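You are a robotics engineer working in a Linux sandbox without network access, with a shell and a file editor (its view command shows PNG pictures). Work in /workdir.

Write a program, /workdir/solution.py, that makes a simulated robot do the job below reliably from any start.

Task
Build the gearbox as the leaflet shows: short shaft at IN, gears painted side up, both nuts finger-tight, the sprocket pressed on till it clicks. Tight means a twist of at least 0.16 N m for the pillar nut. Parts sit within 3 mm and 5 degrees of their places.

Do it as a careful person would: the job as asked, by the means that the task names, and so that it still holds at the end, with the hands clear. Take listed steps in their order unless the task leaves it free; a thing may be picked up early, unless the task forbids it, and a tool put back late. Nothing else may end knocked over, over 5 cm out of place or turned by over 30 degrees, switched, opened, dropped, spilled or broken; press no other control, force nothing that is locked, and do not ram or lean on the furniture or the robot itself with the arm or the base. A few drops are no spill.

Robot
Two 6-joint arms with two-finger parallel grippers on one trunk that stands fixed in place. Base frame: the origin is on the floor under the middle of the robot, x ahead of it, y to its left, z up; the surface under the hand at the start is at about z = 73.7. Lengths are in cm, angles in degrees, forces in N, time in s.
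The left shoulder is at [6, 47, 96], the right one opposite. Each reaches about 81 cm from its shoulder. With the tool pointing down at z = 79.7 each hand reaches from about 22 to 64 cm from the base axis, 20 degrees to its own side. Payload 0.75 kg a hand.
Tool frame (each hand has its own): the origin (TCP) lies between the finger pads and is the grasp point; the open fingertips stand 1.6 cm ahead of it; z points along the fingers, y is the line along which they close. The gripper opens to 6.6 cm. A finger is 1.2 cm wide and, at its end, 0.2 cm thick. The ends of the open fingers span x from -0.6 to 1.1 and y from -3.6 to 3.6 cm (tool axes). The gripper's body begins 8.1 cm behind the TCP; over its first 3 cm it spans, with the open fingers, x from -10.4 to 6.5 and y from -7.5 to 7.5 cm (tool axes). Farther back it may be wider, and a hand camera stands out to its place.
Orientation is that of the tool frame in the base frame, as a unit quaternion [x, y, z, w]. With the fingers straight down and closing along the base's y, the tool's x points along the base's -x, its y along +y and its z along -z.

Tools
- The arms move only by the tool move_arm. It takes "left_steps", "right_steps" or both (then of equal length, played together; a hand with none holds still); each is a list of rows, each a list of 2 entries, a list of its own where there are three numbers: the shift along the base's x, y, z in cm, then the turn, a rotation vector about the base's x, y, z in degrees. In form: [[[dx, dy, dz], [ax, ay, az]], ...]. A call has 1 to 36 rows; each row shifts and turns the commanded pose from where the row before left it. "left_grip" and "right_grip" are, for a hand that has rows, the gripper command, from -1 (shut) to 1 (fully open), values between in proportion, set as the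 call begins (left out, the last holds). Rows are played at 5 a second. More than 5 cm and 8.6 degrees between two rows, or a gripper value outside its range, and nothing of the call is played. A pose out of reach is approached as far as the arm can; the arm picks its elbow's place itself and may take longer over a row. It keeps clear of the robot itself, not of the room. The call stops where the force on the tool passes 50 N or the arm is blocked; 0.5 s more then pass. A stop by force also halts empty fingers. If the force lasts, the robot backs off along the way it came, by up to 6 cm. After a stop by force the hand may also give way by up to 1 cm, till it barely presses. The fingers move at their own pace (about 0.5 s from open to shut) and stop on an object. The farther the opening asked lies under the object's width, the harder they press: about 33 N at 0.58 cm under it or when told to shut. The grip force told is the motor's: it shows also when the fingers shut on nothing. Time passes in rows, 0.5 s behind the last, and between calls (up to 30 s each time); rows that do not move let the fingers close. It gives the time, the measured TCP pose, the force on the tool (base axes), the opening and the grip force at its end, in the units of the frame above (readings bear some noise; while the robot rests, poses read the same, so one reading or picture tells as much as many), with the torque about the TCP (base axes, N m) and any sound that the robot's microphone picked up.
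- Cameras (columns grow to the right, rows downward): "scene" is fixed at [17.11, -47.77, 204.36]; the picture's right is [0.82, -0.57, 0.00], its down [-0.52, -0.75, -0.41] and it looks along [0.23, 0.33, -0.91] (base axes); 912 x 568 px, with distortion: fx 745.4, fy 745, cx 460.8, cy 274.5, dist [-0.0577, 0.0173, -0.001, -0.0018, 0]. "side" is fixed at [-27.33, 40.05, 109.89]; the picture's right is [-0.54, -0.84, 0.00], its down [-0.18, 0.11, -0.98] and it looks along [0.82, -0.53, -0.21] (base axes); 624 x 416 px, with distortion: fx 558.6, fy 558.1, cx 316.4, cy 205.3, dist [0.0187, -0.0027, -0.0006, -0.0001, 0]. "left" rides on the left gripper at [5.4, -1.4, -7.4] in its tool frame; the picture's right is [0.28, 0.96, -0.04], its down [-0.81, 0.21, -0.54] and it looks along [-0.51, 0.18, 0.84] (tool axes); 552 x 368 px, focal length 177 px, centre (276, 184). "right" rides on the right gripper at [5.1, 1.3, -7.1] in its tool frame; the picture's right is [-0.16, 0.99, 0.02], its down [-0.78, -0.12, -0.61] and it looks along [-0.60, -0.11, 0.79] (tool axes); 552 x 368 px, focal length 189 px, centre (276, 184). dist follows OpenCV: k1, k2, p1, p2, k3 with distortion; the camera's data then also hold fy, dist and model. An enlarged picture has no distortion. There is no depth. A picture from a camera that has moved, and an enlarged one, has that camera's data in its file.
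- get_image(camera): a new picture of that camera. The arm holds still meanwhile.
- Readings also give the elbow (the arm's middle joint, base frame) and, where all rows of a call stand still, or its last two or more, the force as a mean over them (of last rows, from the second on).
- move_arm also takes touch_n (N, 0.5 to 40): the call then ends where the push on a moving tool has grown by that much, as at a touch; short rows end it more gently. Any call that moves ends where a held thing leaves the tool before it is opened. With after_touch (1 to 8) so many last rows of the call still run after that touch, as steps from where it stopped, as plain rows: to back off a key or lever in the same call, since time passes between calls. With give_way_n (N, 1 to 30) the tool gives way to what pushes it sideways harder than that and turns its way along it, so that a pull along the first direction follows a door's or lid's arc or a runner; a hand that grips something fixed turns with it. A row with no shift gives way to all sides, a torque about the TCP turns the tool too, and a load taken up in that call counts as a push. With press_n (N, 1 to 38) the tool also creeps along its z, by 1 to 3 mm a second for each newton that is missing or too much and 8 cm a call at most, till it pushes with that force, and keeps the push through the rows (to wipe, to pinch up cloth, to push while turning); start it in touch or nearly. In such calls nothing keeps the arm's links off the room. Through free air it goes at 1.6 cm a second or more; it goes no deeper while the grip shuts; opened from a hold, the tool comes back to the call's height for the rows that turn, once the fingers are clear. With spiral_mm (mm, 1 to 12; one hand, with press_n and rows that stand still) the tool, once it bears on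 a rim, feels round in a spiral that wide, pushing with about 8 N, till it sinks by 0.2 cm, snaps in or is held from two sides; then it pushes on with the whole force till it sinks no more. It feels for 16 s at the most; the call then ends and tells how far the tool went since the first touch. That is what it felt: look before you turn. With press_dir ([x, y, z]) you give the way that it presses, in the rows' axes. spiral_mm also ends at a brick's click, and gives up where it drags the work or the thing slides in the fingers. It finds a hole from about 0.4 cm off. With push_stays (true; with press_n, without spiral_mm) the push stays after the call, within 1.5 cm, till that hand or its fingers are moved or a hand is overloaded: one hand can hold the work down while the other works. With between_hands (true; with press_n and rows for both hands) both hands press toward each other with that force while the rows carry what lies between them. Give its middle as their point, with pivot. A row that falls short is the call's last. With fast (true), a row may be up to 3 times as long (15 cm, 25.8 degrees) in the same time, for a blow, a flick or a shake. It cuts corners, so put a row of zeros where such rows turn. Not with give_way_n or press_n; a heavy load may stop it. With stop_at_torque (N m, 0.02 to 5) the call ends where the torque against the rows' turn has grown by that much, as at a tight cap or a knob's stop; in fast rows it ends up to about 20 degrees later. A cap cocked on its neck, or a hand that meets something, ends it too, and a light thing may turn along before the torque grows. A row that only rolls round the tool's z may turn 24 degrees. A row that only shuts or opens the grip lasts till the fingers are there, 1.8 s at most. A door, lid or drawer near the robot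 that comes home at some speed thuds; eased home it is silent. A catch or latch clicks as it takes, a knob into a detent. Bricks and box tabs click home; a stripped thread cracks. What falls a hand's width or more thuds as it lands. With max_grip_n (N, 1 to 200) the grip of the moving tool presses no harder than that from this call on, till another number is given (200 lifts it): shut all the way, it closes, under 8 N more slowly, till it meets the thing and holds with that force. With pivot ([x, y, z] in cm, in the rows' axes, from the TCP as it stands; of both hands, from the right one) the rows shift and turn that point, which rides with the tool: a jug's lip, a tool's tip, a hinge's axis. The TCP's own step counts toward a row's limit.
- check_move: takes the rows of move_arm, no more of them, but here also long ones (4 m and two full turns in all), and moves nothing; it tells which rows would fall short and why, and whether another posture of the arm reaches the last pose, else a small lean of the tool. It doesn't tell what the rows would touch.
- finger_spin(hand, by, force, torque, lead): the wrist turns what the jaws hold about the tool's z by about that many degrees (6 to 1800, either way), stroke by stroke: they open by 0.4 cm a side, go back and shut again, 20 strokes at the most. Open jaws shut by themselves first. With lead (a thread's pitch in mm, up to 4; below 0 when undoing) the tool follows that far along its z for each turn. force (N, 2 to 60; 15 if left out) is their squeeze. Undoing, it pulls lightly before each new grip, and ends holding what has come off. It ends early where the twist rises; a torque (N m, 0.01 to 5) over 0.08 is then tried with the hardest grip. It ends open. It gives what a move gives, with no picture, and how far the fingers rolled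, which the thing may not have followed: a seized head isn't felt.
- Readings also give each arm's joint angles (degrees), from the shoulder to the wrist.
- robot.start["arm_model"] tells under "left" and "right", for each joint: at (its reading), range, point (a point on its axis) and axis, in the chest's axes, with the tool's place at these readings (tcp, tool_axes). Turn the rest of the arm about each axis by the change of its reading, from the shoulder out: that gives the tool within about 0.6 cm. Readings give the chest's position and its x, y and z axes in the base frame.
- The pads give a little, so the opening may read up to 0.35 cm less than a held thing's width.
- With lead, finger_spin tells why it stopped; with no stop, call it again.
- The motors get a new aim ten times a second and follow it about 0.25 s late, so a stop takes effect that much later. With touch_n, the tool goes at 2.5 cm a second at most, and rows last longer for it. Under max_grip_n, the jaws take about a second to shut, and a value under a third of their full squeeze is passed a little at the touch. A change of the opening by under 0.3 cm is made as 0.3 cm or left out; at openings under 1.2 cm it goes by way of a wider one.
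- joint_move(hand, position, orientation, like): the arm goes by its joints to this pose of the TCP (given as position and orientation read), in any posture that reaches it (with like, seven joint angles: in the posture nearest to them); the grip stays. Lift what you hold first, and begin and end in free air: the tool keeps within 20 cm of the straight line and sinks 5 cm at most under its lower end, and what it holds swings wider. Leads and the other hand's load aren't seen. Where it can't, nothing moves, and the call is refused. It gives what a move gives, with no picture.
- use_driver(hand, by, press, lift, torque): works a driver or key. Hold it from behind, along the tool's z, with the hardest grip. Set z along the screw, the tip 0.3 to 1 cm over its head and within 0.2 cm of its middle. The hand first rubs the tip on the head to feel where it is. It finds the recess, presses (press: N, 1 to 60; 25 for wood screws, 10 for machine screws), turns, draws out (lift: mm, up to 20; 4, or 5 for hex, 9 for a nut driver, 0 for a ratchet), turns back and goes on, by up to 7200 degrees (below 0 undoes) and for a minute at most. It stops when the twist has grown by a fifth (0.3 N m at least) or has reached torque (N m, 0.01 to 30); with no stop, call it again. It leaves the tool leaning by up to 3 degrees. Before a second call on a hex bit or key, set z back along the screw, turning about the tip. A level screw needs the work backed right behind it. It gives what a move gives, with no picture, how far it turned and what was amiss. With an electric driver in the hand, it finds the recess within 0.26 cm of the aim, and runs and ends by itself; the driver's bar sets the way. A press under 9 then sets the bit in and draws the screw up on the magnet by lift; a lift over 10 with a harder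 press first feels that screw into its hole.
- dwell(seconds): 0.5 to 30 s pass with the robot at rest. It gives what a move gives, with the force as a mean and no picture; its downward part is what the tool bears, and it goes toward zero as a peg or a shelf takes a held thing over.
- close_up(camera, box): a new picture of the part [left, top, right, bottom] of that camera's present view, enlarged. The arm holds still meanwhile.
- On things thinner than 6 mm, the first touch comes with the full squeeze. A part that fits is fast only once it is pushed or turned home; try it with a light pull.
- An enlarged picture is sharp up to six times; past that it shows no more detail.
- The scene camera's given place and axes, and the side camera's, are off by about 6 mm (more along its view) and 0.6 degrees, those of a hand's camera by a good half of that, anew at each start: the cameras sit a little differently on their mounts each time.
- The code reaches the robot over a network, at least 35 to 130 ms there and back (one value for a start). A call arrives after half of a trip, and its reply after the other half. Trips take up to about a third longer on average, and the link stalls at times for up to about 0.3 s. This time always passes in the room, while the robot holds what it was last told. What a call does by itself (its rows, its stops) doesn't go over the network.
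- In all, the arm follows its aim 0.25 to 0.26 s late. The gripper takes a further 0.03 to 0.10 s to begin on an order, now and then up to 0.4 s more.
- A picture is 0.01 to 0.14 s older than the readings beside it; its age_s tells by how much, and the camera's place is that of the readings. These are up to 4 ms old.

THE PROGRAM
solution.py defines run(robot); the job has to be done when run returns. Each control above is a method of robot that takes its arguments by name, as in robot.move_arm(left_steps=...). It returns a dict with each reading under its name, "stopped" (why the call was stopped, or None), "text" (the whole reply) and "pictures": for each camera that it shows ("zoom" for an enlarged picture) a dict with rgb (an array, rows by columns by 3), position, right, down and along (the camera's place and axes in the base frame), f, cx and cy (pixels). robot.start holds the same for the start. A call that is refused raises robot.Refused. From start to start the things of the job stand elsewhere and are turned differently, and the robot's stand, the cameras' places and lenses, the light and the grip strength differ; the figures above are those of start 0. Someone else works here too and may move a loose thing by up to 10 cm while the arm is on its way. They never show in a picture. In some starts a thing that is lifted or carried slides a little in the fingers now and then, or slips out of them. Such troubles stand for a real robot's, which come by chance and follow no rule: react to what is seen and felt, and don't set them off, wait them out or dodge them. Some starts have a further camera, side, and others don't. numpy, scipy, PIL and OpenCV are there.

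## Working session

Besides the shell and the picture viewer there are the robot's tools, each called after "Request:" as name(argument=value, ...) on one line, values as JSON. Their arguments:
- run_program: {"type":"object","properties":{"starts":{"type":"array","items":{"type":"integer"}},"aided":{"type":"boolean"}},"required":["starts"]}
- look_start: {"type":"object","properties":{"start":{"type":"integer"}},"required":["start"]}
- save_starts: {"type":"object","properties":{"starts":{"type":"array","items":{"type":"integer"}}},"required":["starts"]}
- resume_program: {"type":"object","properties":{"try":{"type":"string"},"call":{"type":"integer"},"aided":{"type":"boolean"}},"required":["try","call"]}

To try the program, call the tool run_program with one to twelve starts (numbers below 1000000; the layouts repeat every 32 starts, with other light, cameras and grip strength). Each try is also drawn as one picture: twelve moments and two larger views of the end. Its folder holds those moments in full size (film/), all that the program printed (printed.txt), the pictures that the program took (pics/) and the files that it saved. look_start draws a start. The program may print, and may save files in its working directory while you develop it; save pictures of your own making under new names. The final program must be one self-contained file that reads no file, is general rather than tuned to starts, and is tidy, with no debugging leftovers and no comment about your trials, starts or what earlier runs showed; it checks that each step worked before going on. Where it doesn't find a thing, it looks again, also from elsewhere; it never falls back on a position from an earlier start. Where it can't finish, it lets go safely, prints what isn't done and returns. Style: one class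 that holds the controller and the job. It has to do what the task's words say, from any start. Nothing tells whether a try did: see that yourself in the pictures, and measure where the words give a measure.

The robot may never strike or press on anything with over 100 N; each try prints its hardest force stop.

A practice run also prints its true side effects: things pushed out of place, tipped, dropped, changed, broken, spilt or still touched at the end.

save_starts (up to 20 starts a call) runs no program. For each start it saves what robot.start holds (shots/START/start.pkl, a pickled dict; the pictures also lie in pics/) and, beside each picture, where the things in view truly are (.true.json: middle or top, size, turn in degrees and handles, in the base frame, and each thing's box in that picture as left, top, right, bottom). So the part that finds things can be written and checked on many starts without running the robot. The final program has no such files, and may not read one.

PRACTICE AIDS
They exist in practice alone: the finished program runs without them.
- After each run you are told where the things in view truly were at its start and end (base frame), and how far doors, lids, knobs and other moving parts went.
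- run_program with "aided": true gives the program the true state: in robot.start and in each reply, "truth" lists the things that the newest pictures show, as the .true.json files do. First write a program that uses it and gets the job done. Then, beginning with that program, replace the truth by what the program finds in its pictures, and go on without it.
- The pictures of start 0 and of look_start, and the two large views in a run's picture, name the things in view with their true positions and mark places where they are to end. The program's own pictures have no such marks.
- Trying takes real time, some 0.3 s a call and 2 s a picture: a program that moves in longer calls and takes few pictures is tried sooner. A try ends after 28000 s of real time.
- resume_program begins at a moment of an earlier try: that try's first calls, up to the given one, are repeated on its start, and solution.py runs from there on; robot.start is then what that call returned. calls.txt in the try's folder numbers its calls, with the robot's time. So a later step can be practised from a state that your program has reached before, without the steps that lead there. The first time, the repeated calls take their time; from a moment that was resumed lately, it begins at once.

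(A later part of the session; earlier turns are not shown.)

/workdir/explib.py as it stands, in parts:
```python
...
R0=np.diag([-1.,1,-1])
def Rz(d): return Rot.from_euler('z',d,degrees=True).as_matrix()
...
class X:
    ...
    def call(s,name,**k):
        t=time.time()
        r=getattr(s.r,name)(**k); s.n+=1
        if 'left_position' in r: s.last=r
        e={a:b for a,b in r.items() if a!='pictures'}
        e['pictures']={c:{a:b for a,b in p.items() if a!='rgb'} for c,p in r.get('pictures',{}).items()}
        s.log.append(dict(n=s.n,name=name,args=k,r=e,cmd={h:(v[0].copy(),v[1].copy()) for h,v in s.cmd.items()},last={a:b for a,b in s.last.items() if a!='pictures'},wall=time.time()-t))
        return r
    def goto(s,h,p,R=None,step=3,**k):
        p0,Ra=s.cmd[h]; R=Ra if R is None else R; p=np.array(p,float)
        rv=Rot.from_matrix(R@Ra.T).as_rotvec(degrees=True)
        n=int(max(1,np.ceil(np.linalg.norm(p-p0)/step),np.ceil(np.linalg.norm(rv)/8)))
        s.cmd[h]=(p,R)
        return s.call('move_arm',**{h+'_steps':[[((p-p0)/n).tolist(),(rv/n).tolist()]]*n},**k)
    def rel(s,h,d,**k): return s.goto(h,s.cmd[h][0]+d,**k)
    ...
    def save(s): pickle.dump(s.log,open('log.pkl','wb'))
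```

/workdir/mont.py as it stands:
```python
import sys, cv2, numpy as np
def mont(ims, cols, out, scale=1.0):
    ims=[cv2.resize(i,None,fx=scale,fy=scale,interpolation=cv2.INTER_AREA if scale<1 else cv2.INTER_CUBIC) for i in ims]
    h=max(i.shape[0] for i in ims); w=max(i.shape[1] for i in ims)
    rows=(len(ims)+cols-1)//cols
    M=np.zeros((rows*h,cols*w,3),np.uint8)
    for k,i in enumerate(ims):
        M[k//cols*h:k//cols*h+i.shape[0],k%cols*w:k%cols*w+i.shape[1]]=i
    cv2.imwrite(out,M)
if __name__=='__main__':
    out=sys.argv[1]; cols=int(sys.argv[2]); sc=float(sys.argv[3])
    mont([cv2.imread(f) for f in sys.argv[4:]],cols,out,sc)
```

View /workdir/tmp/a.png

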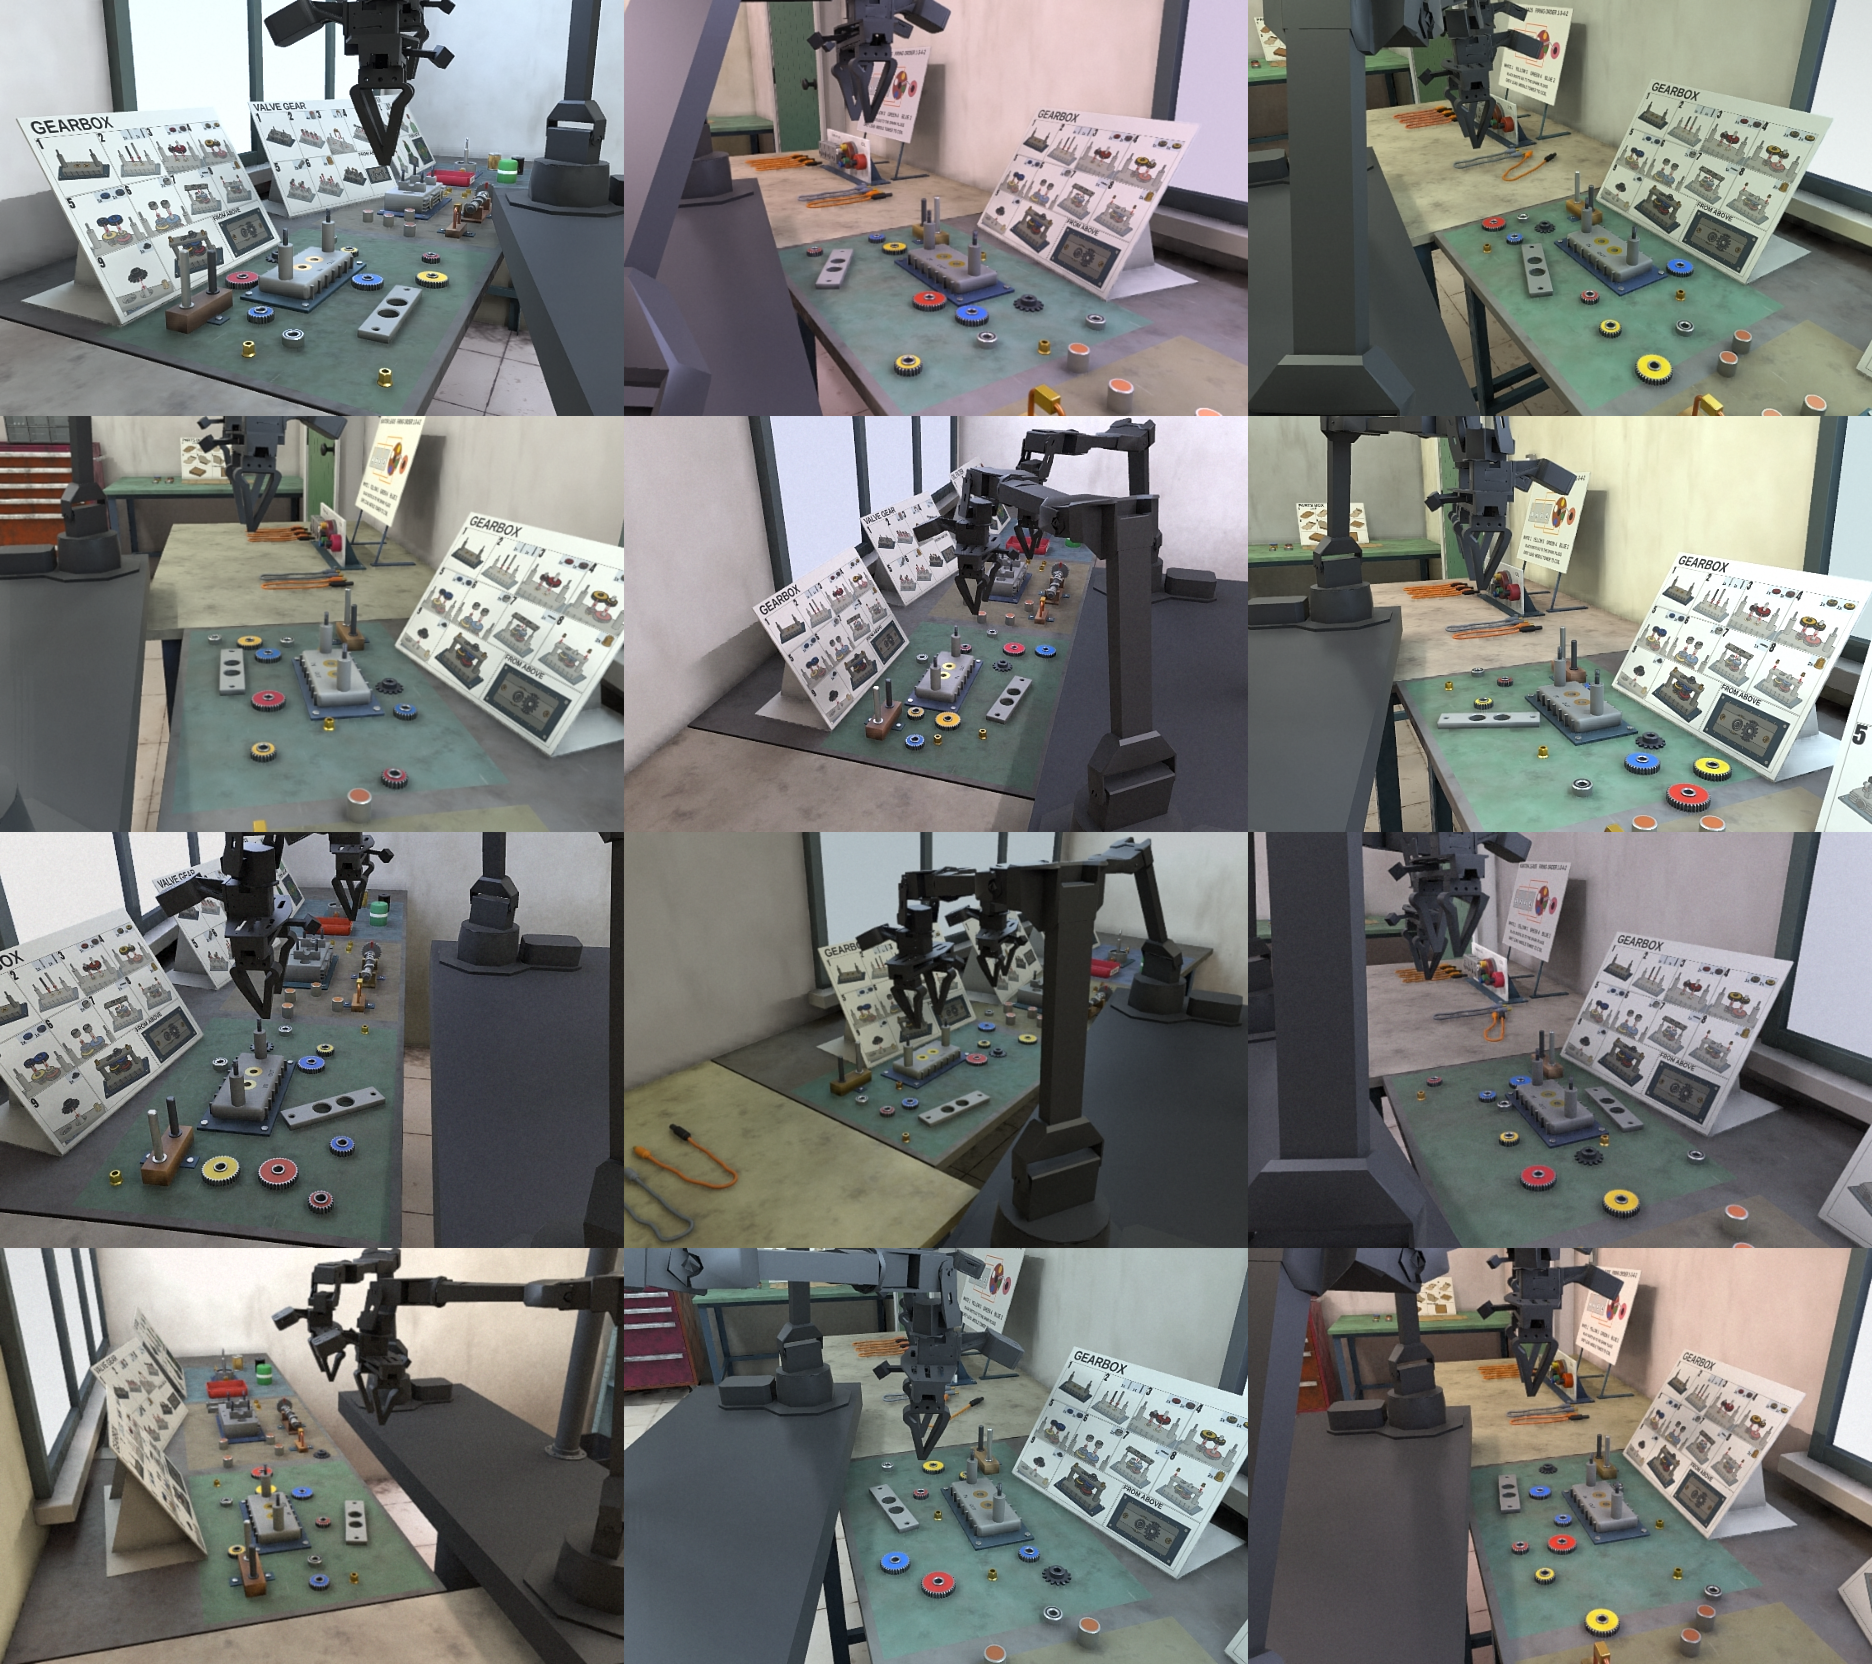

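```bash
cd /workdir; head -20 runs/004_start0/calls.txt; python3 -c "
import pickle
L=pickle.load(open('runs/004_start0/log.pkl','rb'))
for i in (4,11,12): print({k:v for k,v in L[i]['r'].items() if k not in('truth','pictures','text') and not k.startswith(('left','right','chest'))}); print(L[i]['r']['text'][:300]); print('...',L[i]['r']['text'][-300:])
for e in L[13:50]: print(e['n'],e['last']['left_joint angles'])
"; P=runs/004_start0/pics; python3 mont.py tmp/a.png 3 0.9 $P/00{3,4,6}_zoom.png $P/01{1,2}_zoom.png $P/007_left.png $P/009_zoom.png $P/014_left.png
```

```text
1 2.2 s move_arm
2 3.6 s move_arm
3 3.6 s close_up
4 3.7 s close_up
5 4.9 s move_arm
6 5.0 s close_up
7 5.1 s get_image
8 5.2 s close_up
9 8.1 s move_arm
10 8.2 s close_up
11 8.3 s close_up
12 9.9 s move_arm
13 10.0 s get_image
14 10.7 s move_arm
15 11.5 s move_arm
16 12.3 s move_arm
17 13.1 s move_arm
18 13.9 s move_arm
19 14.7 s move_arm
20 15.4 s move_arm
{'stopped': None, 'time_s': 4.9}
time_s: 4.9
left_position: [34.97, 5.41, 91.81]
left_orientation: [0.255, 0.967, -0.003, -0.005]
left_contact_force: [-6.0, 8.3, -0.6]
left_mean force: [-5.57, 8.53, -0.71]
left_wrist_torque: [0.09, 0.11, 0.06]
left_opening: 0.0
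left_grip_force: 25.9
left_joint angles: [54.9, 33.2, 0.0, 68.4, 0.7, 7
... ght_opening: 6.59
right_grip_force: 0.1
right_joint angles: [16.9, -22.9, 0.0, 123.7, 0.9, 79.2, 16.8]
right_elbow: [0.1, -48.79, 125.9]
left joints allow a turn about the tool's z of: [200.0, -150.0]
chest position: [-0.0, -0.01, 96.0]
chest axes: [[1.0, 0.0, 0.0], [0.0, 1.0, 0.0], [0.0, 0.0, 1.0]]
{'stopped': None, 'time_s': 9.9}
time_s: 9.9
left_position: [43.53, 2.28, 91.94]
left_orientation: [-0.235, 0.972, 0.003, 0.005]
left_contact_force: [-6.6, 5.7, 0.4]
left_wrist_torque: [-0.02, -0.1, 0.09]
left_opening: 6.58
left_grip_force: 0.2
left_joint angles: [50.2, 61.2, 0.0, 16.0, -0.5, 102.9, 77.3]
left_elbow: [24.69, 24.61,
... ight_opening: 6.59
right_grip_force: 0.1
right_joint angles: [16.9, -22.9, 0.0, 123.7, 0.9, 79.2, 16.8]
right_elbow: [0.1, -48.79, 125.9]
left joints allow a turn about the tool's z of: [250.0, -90.0]
chest position: [-0.0, -0.01, 96.0]
chest axes: [[1.0, 0.0, 0.0], [0.0, 1.0, 0.0], [0.0, 0.0, 1.0]]
{'stopped': None, 'taken': ''}
taken
... taken
14 [50.2, 61.7, 0.0, 15.4, -0.5, 103.2, 77.2]
15 [50.2, 61.9, 0.0, 14.7, -0.5, 103.7, 77.2]
16 [50.2, 62.1, 0.0, 14.2, -0.5, 103.8, 77.2]
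17 [50.0, 62.5, 0.0, 13.8, -0.5, 104.1, 77.1]
18 [50.0, 62.5, 0.0, 13.6, -0.5, 104.2, 77.1]
19 [49.9, 62.6, 0.0, 13.4, -0.5, 104.2, 77.0]
20 [49.7, 62.8, 0.0, 13.1, -0.5, 104.2, 76.8]
21 [49.7, 62.9, 0.0, 13.0, -0.5, 104.3, 76.8]
22 [49.6, 63.4, 0.0, 12.3, -0.5, 104.5, 76.7]
23 [49.6, 62.8, 0.0, 13.2, -0.5, 104.0, 76.7]
24 [49.6, 62.8, 0.0, 13.2, -0.5, 104.0, 76.7]
25 [49.6, 63.7, 0.0, 12.0, -0.5, 104.6, 76.7]
26 [49.6, 60.7, 0.0, 19.5, -0.5, 100.8, 76.6]
27 [49.6, 58.7, 0.0, 23.8, -0.5, 98.7, 76.7]
28 [49.6, 57.6, 0.0, 25.8, -0.5, 97.7, 76.7]
29 [49.9, 57.0, 0.0, 27.1, -0.5, 97.1, 76.9]
30 [49.9, 56.1, 0.0, 28.6, -0.5, 96.4, 77.0]
31 [50.1, 55.4, 0.0, 30.2, -0.5, 95.6, 77.2]
32 [50.3, 54.7, 0.0, 31.6, -0.5, 94.9, 77.3]
33 [50.3, 54.7, 0.0, 31.6, -0.5, 94.9, 77.3]
34 [50.3, 54.1, 0.0, 32.8, -0.5, 94.3, 77.3]
35 [50.3, 53.4, 0.0, 33.9, -0.5, 93.8, 77.3]
36 [50.3, 52.1, 0.0, 36.3, -0.5, 92.8, 77.3]
37 [50.3, 51.8, 0.0, 37.0, -0.5, 92.3, 77.3]
38 [50.1, 51.1, 0.0, 38.3, -0.5, 91.8, 77.3]
39 [50.0, 50.7, 0.0, 39.0, -0.5, 91.4, 77.2]
40 [49.9, 49.8, 0.0, 40.5, -0.5, 90.9, 77.1]
41 [49.8, 49.1, 0.0, 41.9, -0.5, 90.1, 77.0]
42 [49.8, 49.1, 0.0, 41.9, -0.5, 90.1, 77.0]
43 [49.8, 49.1, 0.0, 41.8, -0.5, 90.4, 77.0]
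44 [49.8, 49.2, 0.0, 40.5, -0.5, 91.0, 77.0]
45 [49.8, 49.3, 0.0, 39.5, -0.5, 91.3, 77.0]
46 [49.8, 49.5, 0.0, 39.1, -0.5, 91.4, 77.0]
47 [49.8, 50.4, 0.0, 37.4, -0.5, 92.2, 77.0]
48 [50.0, 50.9, 0.0, 36.4, -0.5, 92.8, 77.1]
49 [50.2, 51.5, 0.0, 35.2, -0.5, 93.3, 77.3]
50 [50.3, 52.2, 0.0, 33.9, -0.5, 93.9, 77.4]
```

View /workdir/tmp/a.png

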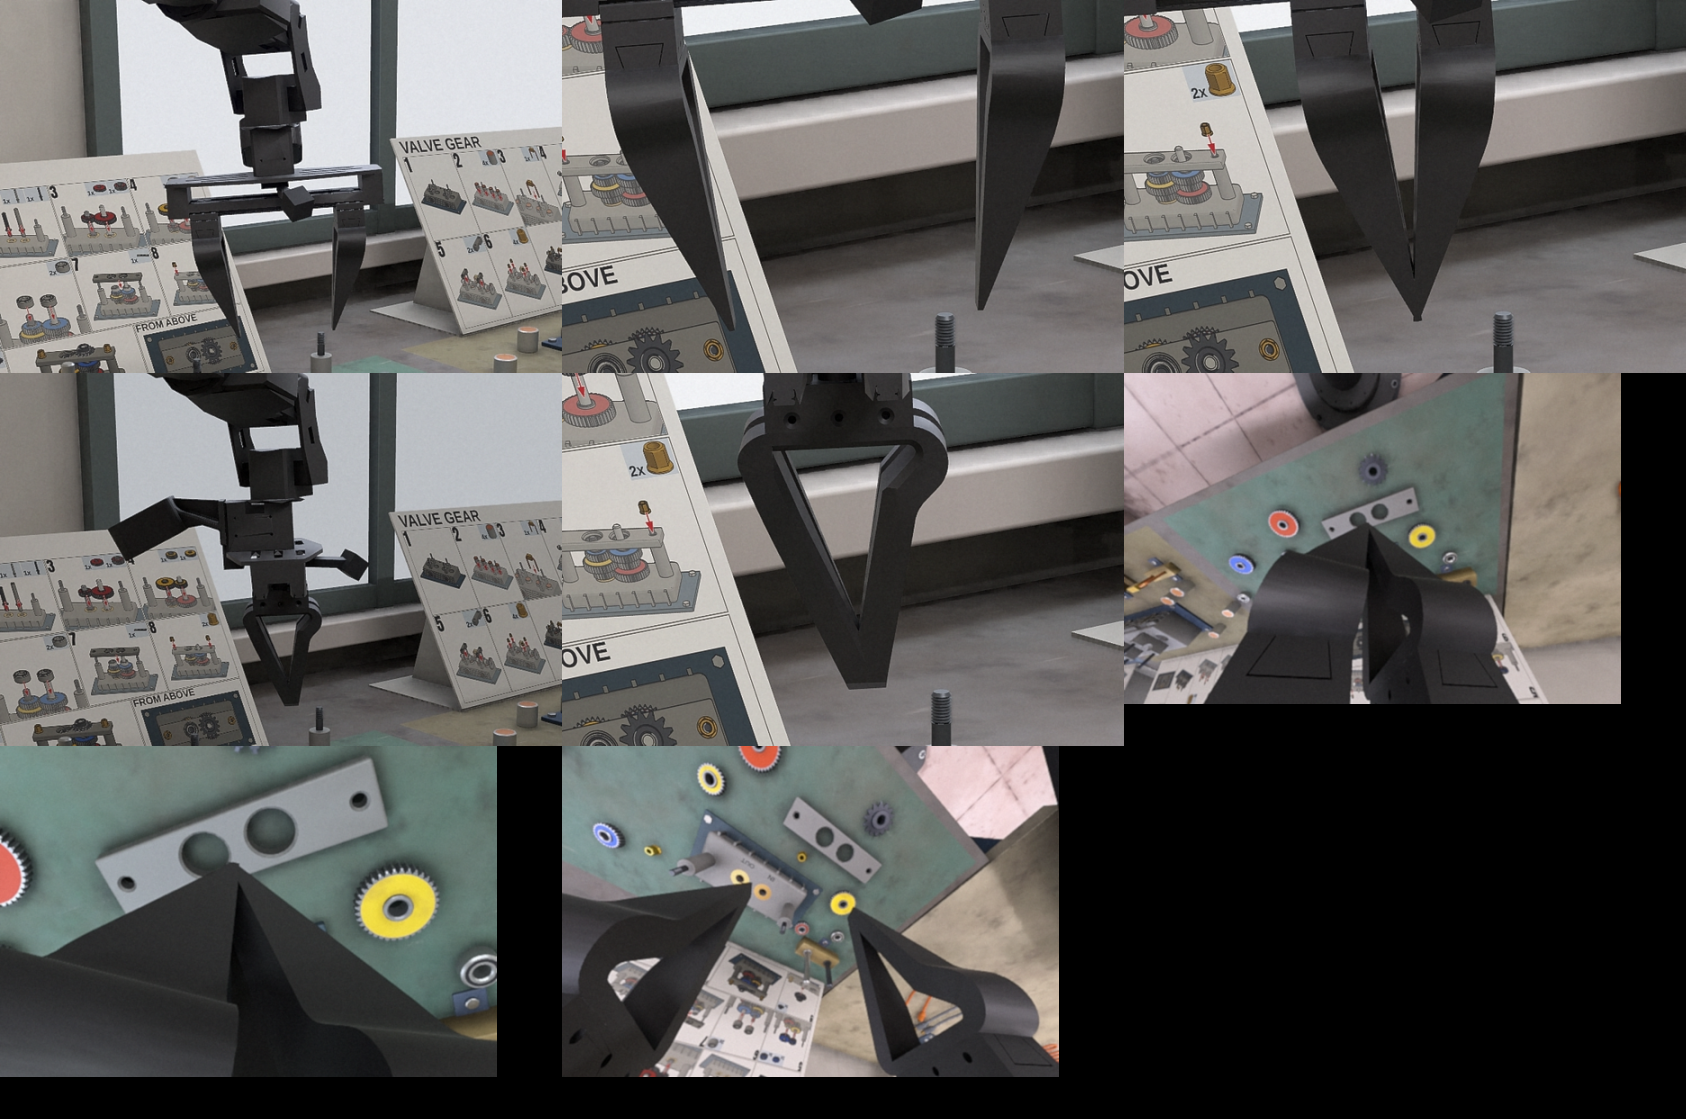

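```bash
cd /workdir; cat > dl.py <<'E'
# offline helpers
import json,glob,pickle,numpy as np,cv2,os
from scipy.spatial.transform import Rotation as Rot
np.set_printoptions(precision=2,suppress=True,linewidth=200)
def start(s): return pickle.load(open(f'/workdir/shots/{s}/start.pkl','rb'))
def truth(s):
    T={}
    for c in ['scene','left','right','side']:
        try: j=json.load(open(f'/workdir/shots/{s}/pics/000_{c}.true.json'))
        except: continue
        for t in j['things']: T[(t['name'],tuple(t['centre']))]=t
    return list(T.values())
def loadpic(f):
    p=json.load(open(f[:-4]+'.json')); p['rgb']=cv2.imread(f)[:,:,::-1].copy()
    for k in('position','right','down','along'): p[k]=np.array(p[k])
    return p
def proj(p,P):
    d=np.asarray(P,float)-p['position']; z=d@p['along']; x=d@p['right']/z; y=d@p['down']/z
    if 'dist' in p:
        k1,k2,p1,p2,k3=p['dist']; r=x*x+y*y; k=1+k1*r+k2*r*r+k3*r**3
        x,y=x*k+2*p1*x*y+p2*(r+2*x*x),y*k+p1*(r+2*y*y)+2*p2*x*y
    return np.stack([p['cx']+p['f']*x,p['cy']+p.get('fy',p['f'])*y],-1)
def ortho(p,x0,x1,y0,y1,z,res):
    xs=np.arange(x1,x0,-res); ys=np.arange(y1,y0,-res)
    X,Y=np.meshgrid(xs,ys,indexing='ij'); uv=proj(p,np.stack([X,Y,0*X+z],-1)).astype(np.float32)-0.5
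    return cv2.remap(p['rgb'],uv[...,0],uv[...,1],cv2.INTER_LINEAR)
E
cat > t1.py <<'E'
from dl import *
for s in range(20):
    d=start(s); T=truth(s)
    sh=[t for t in T if 'shaft' in t['name']]; c=np.mean([t['centre'] for t in sh],0); zt=[t for t in T if 'plate' in t['name']][0]['foot_top_z'][0]
    p=d['pictures']['side']
    best=None
    for cam in('scene','side'):
        o=ortho(d['pictures'][cam],c[0]-15,c[0]+5,c[1]-30,c[1]-8,zt+2.6,0.1).astype(float)
        Y=np.clip(np.minimum(o[...,0],o[...,1]*1.4)-o[...,2],0,None)/(o.sum(-1)+30)
        a=np.radians(sh[0]['yaw']+90); g=np.mgrid[-40:41,-40:41]*-0.1
        k=0
        for sg in(-1,1):
            r=np.hypot(g[0]+sg*1.87*np.sin(a),g[1]-sg*1.87*np.cos(a)); k=k+((r>.8)&(r<1.35))*1.-(r<.6)*1.5-((r>1.55)&(r<1.9))*.6
        R=cv2.filter2D(Y,-1,k); i,j=np.unravel_index(R.argmax(),R.shape)
        if best is None or R.max()>best[0]: best=(R.max(),np.array([c[0]+5-i*.1,c[1]-8-j*.1]),cam)
    h=best[1]; u=np.array([-np.sin(a),np.cos(a)]); v=np.array([np.cos(a),np.sin(a)])
    L=np.array([6,47]);Rr=np.array([6,-47]); n=np.linalg.norm
    cams=[]
    for hand in('left','right'):
        Rt=Rot.from_quat(d[hand+'_orientation']).as_matrix(); q=d['pictures'][hand]
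        cams+=[(Rt.T@(q['position']-d[hand+'_position'])).round(1)]
    far=max((min(n(t['centre'][:2]-L),n(t['centre'][:2]-Rr)),t['name']) for t in T if any(k in t['name'] for k in('shaft','red g','low g','blue g','bearing','nut','sprock')))
    print(s,h.round(1),sh[0]['yaw']+90,'holder',np.array([(c[:2]-h)@v,(c[:2]-h)@u]).round(1),'dist L,R %.0f %.0f'%(n(h-L),n(h-Rr)),'pillars %.1f %.1f'%tuple(min(n(h+k*u-L),n(h+k*u-Rr)) for k in(6.8,-6.8)),'far %.0f %s'%far,*cams)
E
python3 t1.py
```

```text
0 [ 44.4 -10.8] 7.0 holder [16.3 26.2] dist L,R 69 53 pillars 57.1 49.1 far 62 pillar nut [ 5.3 -1.4 -7.4] [ 5.1  1.3 -7.1]
1 [ 48.2 -20.9] -13.0 holder [ 6.9 20.3] dist L,R 80 50 pillars 54.7 45.1 far 72 long shaft [ 5.2 -1.5 -7.2] [ 4.8  0.9 -7.1]
2 [45.4 12.6] 10.0 holder [ 7.8 17.4] dist L,R 52 71 pillars 47.2 57.8 far 64 chain sprocket [ 4.9 -0.9 -7.2] [ 5.5  1.4 -7.2]
3 [52.7 -3.6] 6.0 holder [ 7.3 17.7] dist L,R 69 64 pillars 63.5 59.9 far 66 large blue gear [ 5.3 -1.9 -7. ] [ 5.5  1.2 -7.3]
4 [47.2 -1.4] -5.0 holder [ 7.5 17.1] dist L,R 64 61 pillars 59.0 56.2 far 65 chain sprocket [ 5.5 -1.8 -7.3] [ 5.4  1.4 -7.2]
5 [44.7 -1.1] 0.0 holder [ 6.1 18.4] dist L,R 62 60 pillars 56.6 55.0 far 60 ball bearing [ 5.  -1.1 -6.9] [ 5.2  1.  -7.2]
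6 [47.7  2. ] 12.0 holder [ 8.1 18.6] dist L,R 61 64 pillars 55.6 60.4 far 62 chain sprocket [ 4.6 -0.6 -7. ] [ 4.8  1.5 -7.2]
7 [46.1  2.9] 1.0 holder [ 8.1 19.2] dist L,R 60 64 pillars 54.6 59.0 far 65 ball bearing [ 5.5 -1.6 -7.1] [ 5.3  1.5 -6.8]
8 [50.1 -9. ] -11.0 holder [ 7.8 19.3] dist L,R 71 58 pillars 63.7 53.1 far 69 long shaft [ 5.3 -1.2 -6.9] [ 4.6  0.6 -6.8]
9 [47.9 -1.7] -7.0 holder [ 7.  17.8] dist L,R 64 62 pillars 59.9 56.3 far 65 bearing plate [ 5.6 -1.1 -7.1] [ 4.6  1.8 -7.1]
10 [48.9  3.1] 1.0 holder [ 6.1 16.9] dist L,R 61 66 pillars 56.6 61.0 far 63 ball bearing [ 5.3 -1.8 -7.2] [ 4.6  1.7 -6.9]
11 [45.   8.5] 13.0 holder [ 6.  18.2] dist L,R 55 68 pillars 49.2 60.6 far 60 small blue gear [ 5.4 -1.2 -7.1] [ 4.6  1.6 -6.9]
12 [42.6 13.4] 7.0 holder [ 7.6 19.7] dist L,R 50 71 pillars 44.8 55.1 far 61 pillar nut [ 5.4 -1.5 -7. ] [ 4.9  1.2 -7.3]
13 [ 45.8 -13. ] -6.0 holder [ 7.6 19.4] dist L,R 72 52 pillars 57.5 47.7 far 66 long shaft [ 4.9 -1.1 -7.1] [ 5.   1.6 -6.8]
14 [53.8  2.3] -12.0 holder [ 5.5 18.4] dist L,R 65 69 pillars 62.2 63.0 far 68 pillar nut [ 4.5 -1.7 -7. ] [ 4.9  1.8 -6.8]
15 [ 47.9 -10.6] 1.0 holder [ 5.9 18. ] dist L,R 71 56 pillars 60.2 51.5 far 67 large yellow gear [ 5.5 -1.2 -7.2] [ 5.2  1.6 -7.1]
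16 [52. -6.] 5.0 holder [ 7.4 19. ] dist L,R 70 62 pillars 64.8 57.9 far 70 large yellow gear [ 5.2 -1.8 -7. ] [ 5.5  2.  -7.3]
17 [52.6 13. ] 7.0 holder [ 6.2 18. ] dist L,R 58 76 pillars 53.3 62.5 far 70 small red gear [ 5.7 -1.6 -7.4] [ 5.   0.7 -6.9]
18 [52.2 -0.8] -11.0 holder [ 6.9 19.4] dist L,R 66 65 pillars 62.8 59.9 far 65 long shaft [ 5.1 -1.1 -7.1] [ 4.9  0.8 -7.1]
19 [50.3 -4.8] 5.0 holder [ 7.5 19.2] dist L,R 68 61 pillars 62.8 57.2 far 64 ball bearing [ 4.8 -1.9 -6.9] [ 4.6  1.8 -7. ]
```

```bash
cd /workdir
cat >> explib.py <<'E'
def Ry(d): return Rot.from_euler('y',d,degrees=True).as_matrix()
def fk(h,q):
    sg=1 if h=='left' else -1
    A=Rz(-sg*q[0]); E=np.array([6,47*sg,96.])+A@Ry(q[1])@[5.955,0,30]
    B=A@Ry(q[1]+q[2]); W=E+B@[0,0,30.]
    R=B@Rz(-sg*q[3])@Ry(q[4])@Rz(-sg*q[5])
    return W+R@[0,0,20.],R
def joints(r,h): return np.delete(np.array(r[h+'_joint angles'],float),2)
E
cat > t2.py <<'E'
from explib import *
L=pickle.load(open('runs/004_start0/log.pkl','rb'))
for i in (0,1,8,11,30):
    for h in('left','right'):
        r=L[i]['last']; p,R=fk(h,joints(r,h))
        print(h,joints(r,h),(p-r[h+'_position']).round(2),Rot.from_matrix(R@Rot.from_quat(r[h+'_orientation']).as_matrix().T).as_rotvec(degrees=True).round(2))
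E
python3 t2.py
cat explib.py > solution.py; cat >> solution.py <<'E'
def run(robot):
    x=X(robot); h='left'
    x.goto('right',[28,-40,100],R0)
    q=np.array([45,45,60,10,55,20.])
    x.goto(h,*fk(h,q)); 
    for i in range(3):
        x.call('dwell',seconds=5); print('dwell',(joints(x.last,h)-q).round(1),x.last[h+'_position'])
    for j in range(6):
        out=[]
        for d in [1]*7+[-1]*12+[1]*12:
            q[j]+=d*(0.2 if j<3 else 0.4)
            x.goto(h,*fk(h,q)); out.append(round(float((joints(x.last,h)-q)[j]),1))
        print(j,out,(joints(x.last,h)-q).round(1))
    for i in range(3):
        x.call('dwell',seconds=5); print('dwell',(joints(x.last,h)-q).round(1),x.last[h+'_position'])
    for i in range(5):
        x.rel(h,[0,0,0]); print('zero',(joints(x.last,h)-q).round(1),x.last[h+'_position'])
    x.save()
E
```

```text
left [52.4 19.3 77.2  0.1 84.7 52.1] [-0.02 -0.01  0.04] [-0.03  0.13 -0.06]
right [ 16.9 -22.9 123.5   0.8  79.2  16.9] [0.01 0.02 0.03] [ 0.01 -0.08  0.08]
left [54.9 33.1 68.5  0.5 79.  25.5] [-0.06  0.   -0.04] [ 0.03  0.08 -0.12]
right [ 16.9 -22.9 123.7   0.9  79.2  16.8] [-0.04  0.   -0.04] [-0.07  0.14  0.05]
left [ 55.6  33.4  67.8  -1.1  79.4 115.4] [ 0.01  0.01 -0.01] [-0.    0.   -0.15]
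right [ 16.9 -22.9 123.7   0.9  79.2  16.8] [-0.04  0.   -0.04] [-0.07  0.14  0.05]
left [ 50.2  61.2  16.   -0.5 102.9  77.3] [-0.03 -0.02 -0.06] [-0.08  0.17  0.03]
right [ 16.9 -22.9 123.7   0.9  79.2  16.8] [-0.04  0.   -0.04] [-0.07  0.14  0.05]
left [50.1 55.4 30.2 -0.5 95.6 77.2] [-0.03 -0.   -0.03] [-0.1   0.07 -0.04]
right [ 16.9 -22.9 123.7   0.9  79.2  16.8] [-0.03  0.   -0.04] [-0.07  0.14  0.05]
```

Request:
run_program(starts=[0,1], aided=true)

```text
start 0: the program ran to its end; ended at 189 s after 199 calls; force stops 0; side effects: none; picture: runs/005_start0/film.png
truly, at the start (base frame, cm): short shaft middle [57.1, 19.8, 78.1], turned -83.0 degrees; long shaft middle [57.8, 14.6, 78.9], turned -83.0 degrees; small red gear middle [55.0, 10.4, 74.4], turned 148.0 degrees; large red gear middle [38.1, -11.3, 74.4], turned -75.0 degrees; large yellow gear middle [45.5, 12.2, 74.4], turned 136.0 degrees; small yellow gear middle [45.2, -13.9, 74.4], turned -45.0 degrees; small blue gear middle [62.2, -22.5, 74.4], turned -50.0 degrees; large blue gear middle [44.7, -24.5, 74.4], turned -99.0 degrees; ball bearing middle [51.4, 17.2, 74.4], turned 104.0 degrees; ball bearing middle [53.8, -30.3, 74.4], turned 38.0 degrees; bearing plate middle [39.6, 3.8, 74.3], turned -81.0 degrees; pillar nut middle [59.9, -16.9, 74.4], turned 128.0 degrees; pillar nut middle [44.4, 1.1, 74.4], turned 175.0 degrees; chain sprocket middle [33.0, 6.0, 74.4], turned 137.0 degrees; oil pipe middle [43.1, -43.2, 76.8], turned -83.0 degrees; tappet bucket middle [47.7, -41.4, 75.1], turned -36.0 degrees
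truly, at the end (base frame, cm): short shaft middle [57.1, 19.8, 78.1], turned -83.0 degrees; long shaft middle [57.8, 14.6, 78.9], turned -83.0 degrees; small red gear middle [55.0, 10.4, 74.4], turned 148.0 degrees; large red gear middle [38.1, -11.3, 74.4], turned -75.0 degrees; large yellow gear middle [45.5, 12.2, 74.4], turned 136.0 degrees; small yellow gear middle [45.2, -13.9, 74.4], turned -45.0 degrees; small blue gear middle [62.2, -22.5, 74.4], turned -50.0 degrees; large blue gear middle [44.7, -24.5, 74.4], turned -99.0 degrees; ball bearing middle [51.4, 17.2, 74.4], turned 104.0 degrees; ball bearing middle [53.8, -30.3, 74.4], turned 38.0 degrees; bearing plate middle [39.6, 3.8, 74.3], turned -81.0 degrees; pillar nut middle [59.9, -16.9, 74.4], turned 128.0 degrees; pillar nut middle [44.4, 1.1, 74.4], turned 175.0 degrees; chain sprocket middle [33.0, 6.0, 74.4], turned 137.0 degrees; oil pipe middle [43.1, -43.2, 76.8], turned -83.0 degrees; tappet bucket middle [47.7, -41.4, 75.1], turned -36.0 degrees
dwell [ 0.1 -0.4  1.8  0.8 -0.6 -0.6] [46.78, 1.83, 86.21]
dwell [ 0.1 -0.4  1.8  0.8 -0.6 -0.6] [46.79, 1.83, 86.21]
dwell [ 0.1 -0.4  1.8  0.8 -0.6 -0.6] [46.79, 1.83, 86.21]
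0 [-0.1, -0.3, -0.5, -0.5, -0.6, -0.6, -0.6, -0.4, -0.2, -0.0, -0.1, -0.0, 0.0, 0.1, 0.0, 0.2, 0.1, 0.1, 0.0, -0.2, -0.4, -0.5, -0.6, -0.5, -0.6, -0.5, -0.4, -0.6, -0.5, -0.6, -0.6] [-0.6 -0.2  1.2  1.2 -0.9 -0.8]
1 [-0.3, -0.5, -0.7, -0.3, -0.5, -0.6, -0.4, -0.2, -0.0, 0.2, 0.4, 0.6, 0.8, 1.0, 1.2, 1.4, 1.4, 1.5, 1.5, 1.2, 1.0, 0.8, 0.6, 0.4, 0.2, -0.0, -0.2, -0.5, -0.7, -0.3, -0.4] [-0.4 -0.4  1.1  0.9 -0.4 -0.7]
2 [0.9, 1.1, 1.0, 1.2, 1.0, 0.9, 1.2, 1.4, 1.2, 1.3, 1.5, 1.2, 1.4, 1.2, 1.4, 1.2, 1.3, 1.4, 1.1, 0.9, 1.3, 1.2, 1.1, 0.9, 0.8, 0.8, 1.3, 1.1, 0.9, 0.7, 0.9] [-0.4 -0.3  0.9  1.  -0.7 -1. ]
3 [0.7, 1.0, 0.6, 0.6, 0.7, 1.0, 0.7, 1.1, 1.4, 1.1, 1.4, 1.4, 1.3, 1.3, 1.4, 1.2, 1.4, 1.3, 1.2, 0.8, 1.0, 1.1, 0.8, 0.9, 1.0, 1.2, 0.8, 0.9, 1.1, 0.7, 0.8] [-0.4 -0.3  1.3  0.8 -0.4 -0.9]
4 [-0.7, -0.6, -0.6, -0.4, -0.9, -0.5, -0.5, -0.2, 0.0, -0.1, 0.0, 0.2, -0.6, -0.6, -0.2, -0.4, -0.6, -0.1, -0.2, -0.6, -0.9, -0.4, -0.9, -1.1, -0.7, -0.9, -1.2, -0.7, -0.8, -0.9, -1.0] [-0.4 -0.3  1.3  1.2 -1.  -0.9]
5 [-1.3, -1.3, -1.4, -1.3, -1.4, -0.9, -1.2, -0.8, -0.6, -0.4, 0.0, -0.4, -0.4, -0.9, -0.6, -0.2, -0.3, -0.6, -0.6, -1.0, -1.1, -1.2, -1.2, -1.2, -1.4, -1.3, -1.3, -1.2, -1.4, -0.8, -1.2] [-0.4 -0.3  1.3  1.1 -0.5 -1.2]
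dwell [-0.4 -0.3  1.3  1.1 -0.5 -1.2] [44.15, 1.66, 83.9]
dwell [-0.4 -0.3  1.3  1.1 -0.5 -1.2] [44.15, 1.66, 83.9]
dwell [-0.4 -0.3  1.3  1.1 -0.5 -1.2] [44.15, 1.66, 83.9]
zero [-0.4 -0.3  1.3  1.1 -0.5 -1.2] [44.15, 1.66, 83.9]
zero [-0.4 -0.3  1.3  1.1 -0.5 -1.2] [44.15, 1.66, 83.9]
zero [-0.4 -0.3  1.3  1.1 -0.5 -1.2] [44.15, 1.66, 83.9]
zero [-0.4 -0.3  1.3  1.1 -0.5 -1.2] [44.15, 1.66, 83.9]
zero [-0.4 -0.3  1.3  1.1 -0.5 -1.2] [44.15, 1.66, 83.9]

start 1: the program ran to its end; ended at 192 s after 199 calls; force stops 0; side effects: none; picture: runs/005_start1/film.png
truly, at the start (base frame, cm): short shaft middle [58.9, -5.4, 78.9], turned -103.0 degrees; long shaft middle [60.2, 0.0, 79.7], turned -103.0 degrees; small red gear middle [29.6, -34.4, 75.0], turned -79.0 degrees; large red gear middle [58.5, -15.9, 75.0], turned -126.0 degrees; large yellow gear middle [29.2, -23.4, 75.0], turned 9.0 degrees; small yellow gear middle [44.5, -34.3, 75.0], turned -21.0 degrees; small blue gear middle [51.4, -4.1, 75.0], turned -89.0 degrees; large blue gear middle [39.1, -19.8, 75.0], turned 12.0 degrees; ball bearing middle [45.3, 1.7, 74.9], turned -35.0 degrees; ball bearing middle [49.6, -41.6, 74.9], turned 169.0 degrees; bearing plate middle [34.1, -9.5, 74.9], turned -101.0 degrees; pillar nut middle [49.7, 5.6, 75.0], turned -33.0 degrees; pillar nut middle [33.3, 8.0, 75.0], turned -66.0 degrees; chain sprocket middle [56.5, -28.6, 75.0], turned -111.0 degrees; tappet bucket middle [34.5, -50.1, 75.5], turned -161.0 degrees; oil pipe middle [25.0, -54.3, 77.8], turned -103.0 degrees
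truly, at the end (base frame, cm): short shaft middle [58.9, -5.4, 78.9], turned -103.0 degrees; long shaft middle [60.2, 0.0, 79.7], turned -103.0 degrees; small red gear middle [29.6, -34.4, 75.0], turned -79.0 degrees; large red gear middle [58.5, -15.9, 75.0], turned -126.0 degrees; large yellow gear middle [29.2, -23.4, 75.0], turned 9.0 degrees; small yellow gear middle [44.5, -34.3, 75.0], turned -21.0 degrees; small blue gear middle [51.4, -4.1, 75.0], turned -89.0 degrees; large blue gear middle [39.1, -19.8, 75.0], turned 12.0 degrees; ball bearing middle [45.3, 1.7, 74.9], turned -35.0 degrees; ball bearing middle [49.6, -41.6, 74.9], turned 169.0 degrees; bearing plate middle [34.1, -9.5, 74.9], turned -101.0 degrees; pillar nut middle [49.7, 5.6, 75.0], turned -33.0 degrees; pillar nut middle [33.3, 8.0, 75.0], turned -66.0 degrees; chain sprocket middle [56.5, -28.6, 75.0], turned -111.0 degrees; oil pipe middle [25.0, -54.3, 77.8], turned -103.0 degrees; tappet bucket middle [34.5, -50.1, 75.5], turned -161.0 degrees
dwell [-0.2 -0.8  1.7  0.8  0.  -0.2] [46.88, 2.09, 86.54]
dwell [-0.2 -0.8  1.7  0.8  0.  -0.2] [46.88, 2.09, 86.54]
dwell [-0.2 -0.8  1.7  0.8  0.  -0.2] [46.88, 2.09, 86.54]
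0 [-0.4, -0.5, -0.6, -0.5, -0.5, -0.4, -0.6, -0.3, -0.1, 0.1, -0.0, -0.0, 0.1, 0.1, 0.1, 0.1, 0.0, 0.0, 0.0, -0.2, -0.4, -0.5, -0.5, -0.5, -0.5, -0.6, -0.6, -0.4, -0.5, -0.4, -0.4] [-0.4 -0.4  1.1  0.9 -0.6 -0.7]
1 [-0.6, -0.8, -0.6, -0.5, -0.7, -0.8, -0.7, -0.5, -0.2, -0.0, 0.2, 0.4, 0.6, 0.8, 0.8, 1.1, 1.3, 1.1, 1.1, 0.9, 0.7, 0.5, 0.3, 0.1, -0.1, -0.3, -0.5, -0.7, -0.6, -0.7, -0.9] [-0.4 -0.9  1.3  1.  -0.7 -0.8]
2 [1.1, 0.9, 0.7, 0.6, 0.7, 0.9, 1.0, 1.2, 1.4, 1.6, 1.3, 1.5, 1.7, 1.6, 1.5, 1.7, 1.8, 1.4, 1.4, 1.1, 0.9, 0.8, 1.0, 1.2, 1.0, 0.8, 1.0, 1.0, 1.5, 1.3, 1.1] [-0.3 -0.5  1.1  1.2 -0.7 -0.8]
3 [0.8, 1.2, 0.8, 0.8, 0.7, 0.8, 0.9, 1.1, 1.2, 1.3, 1.0, 1.2, 0.9, 1.1, 1.3, 1.3, 1.2, 1.3, 1.3, 0.9, 0.9, 0.8, 0.8, 0.8, 0.9, 0.9, 0.9, 1.0, 1.0, 1.0, 1.0] [-0.3 -0.5  1.2  1.  -0.4 -0.8]
4 [-0.6, -0.8, -0.9, -0.6, -0.5, -0.6, -0.5, -0.1, -0.3, -0.2, -0.1, 0.0, -0.3, 0.0, -0.5, 0.0, -0.5, -0.2, -0.7, -0.8, -0.7, -0.7, -0.8, -0.7, -0.5, -0.2, -0.7, -0.7, -0.8, -0.6, -0.5] [-0.3 -0.5  1.4  0.9 -0.5 -0.7]
5 [-1.1, -1.5, -0.9, -1.1, -1.1, -1.1, -1.1, -0.7, -0.7, -0.3, -0.1, -0.7, -0.3, -0.3, -0.4, -0.4, -0.1, -0.3, -0.3, -0.9, -1.2, -0.7, -1.1, -1.0, -1.0, -1.1, -0.8, -1.1, -0.8, -1.1, -1.4] [-0.3 -0.5  1.3  1.1 -0.4 -1.4]
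dwell [-0.3 -0.5  1.3  1.1 -0.4 -1.4] [44.09, 1.63, 84.05]
dwell [-0.3 -0.5  1.3  1.1 -0.4 -1.4] [44.1, 1.63, 84.05]
dwell [-0.3 -0.5  1.3  1.1 -0.4 -1.4] [44.1, 1.63, 84.05]
zero [-0.3 -0.5  1.3  1.1 -0.4 -1.4] [44.1, 1.63, 84.05]
zero [-0.3 -0.5  1.3  1.1 -0.4 -1.4] [44.1, 1.63, 84.05]
zero [-0.3 -0.5  1.3  1.1 -0.4 -1.4] [44.1, 1.63, 84.05]
zero [-0.3 -0.5  1.3  1.1 -0.4 -1.4] [44.1, 1.63, 84.05]
zero [-0.3 -0.5  1.3  1.1 -0.4 -1.4] [44.1, 1.63, 84.05]
```

```bash
cd /workdir; python3 -c "import matplotlib; print(matplotlib.__version__)"; cat >> dl.py <<'E'
def plot(series,out,W=1400,H=130,names=None):
    M=np.full((H*len(series),W,3),255,np.uint8)
    for k,S in enumerate(series):
        S=np.atleast_2d(np.array(S,float)); lo,hi=np.nanmin(S),np.nanmax(S)
        for s,c in zip(S,[(200,0,0),(0,0,200),(0,150,0),(0,0,0)]):
            P=np.stack([np.linspace(60,W-5,len(s)),H*k+H-8-(s-lo)/(hi-lo+1e-9)*(H-16)],1).astype(np.int32)
            cv2.polylines(M,[P],False,c,1,cv2.LINE_AA)
            for p in P: cv2.circle(M,tuple(map(int,p)),2,c,-1)
        cv2.putText(M,'%.2f'%hi,(2,H*k+14),0,.4,(0,0,0)); cv2.putText(M,'%.2f'%lo,(2,H*k+H-5),0,.4,(0,0,0)); M[H*k]=150
        if names: cv2.putText(M,names[k],(2,H*k+H//2),0,.45,(0,0,0))
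    cv2.imwrite(out,M)
E
cat > t2.py <<'E'
from explib import *
from dl import *
L=pickle.load(open('runs/005_start0/log.pkl','rb'))
q=np.array([45,45,60,10,55,20.]); Q=[]
for j in range(6):
    for d in [1]*7+[-1]*12+[1]*12:
        q[j]+=d*(0.2 if j<3 else 0.4); Q.append(q.copy())
E=np.array([joints(e['last'],'left') for e in L[5:5+186]])-Q
P=np.array([e['last']['left_position']-e['cmd']['left'][0] for e in L[5:5+186]])
plot(list(E.T)+list(P.T),'tmp/a.png',H=100,names=list('123456xyz'))
E
python3 t2.py
```

```text
Traceback (most recent call last):
  File "<string>", line 1, in <module>
    import matplotlib; print(matplotlib.__version__)
    ^^^^^^^^^^^^^^^^^
ModuleNotFoundError: No module named 'matplotlib'
```

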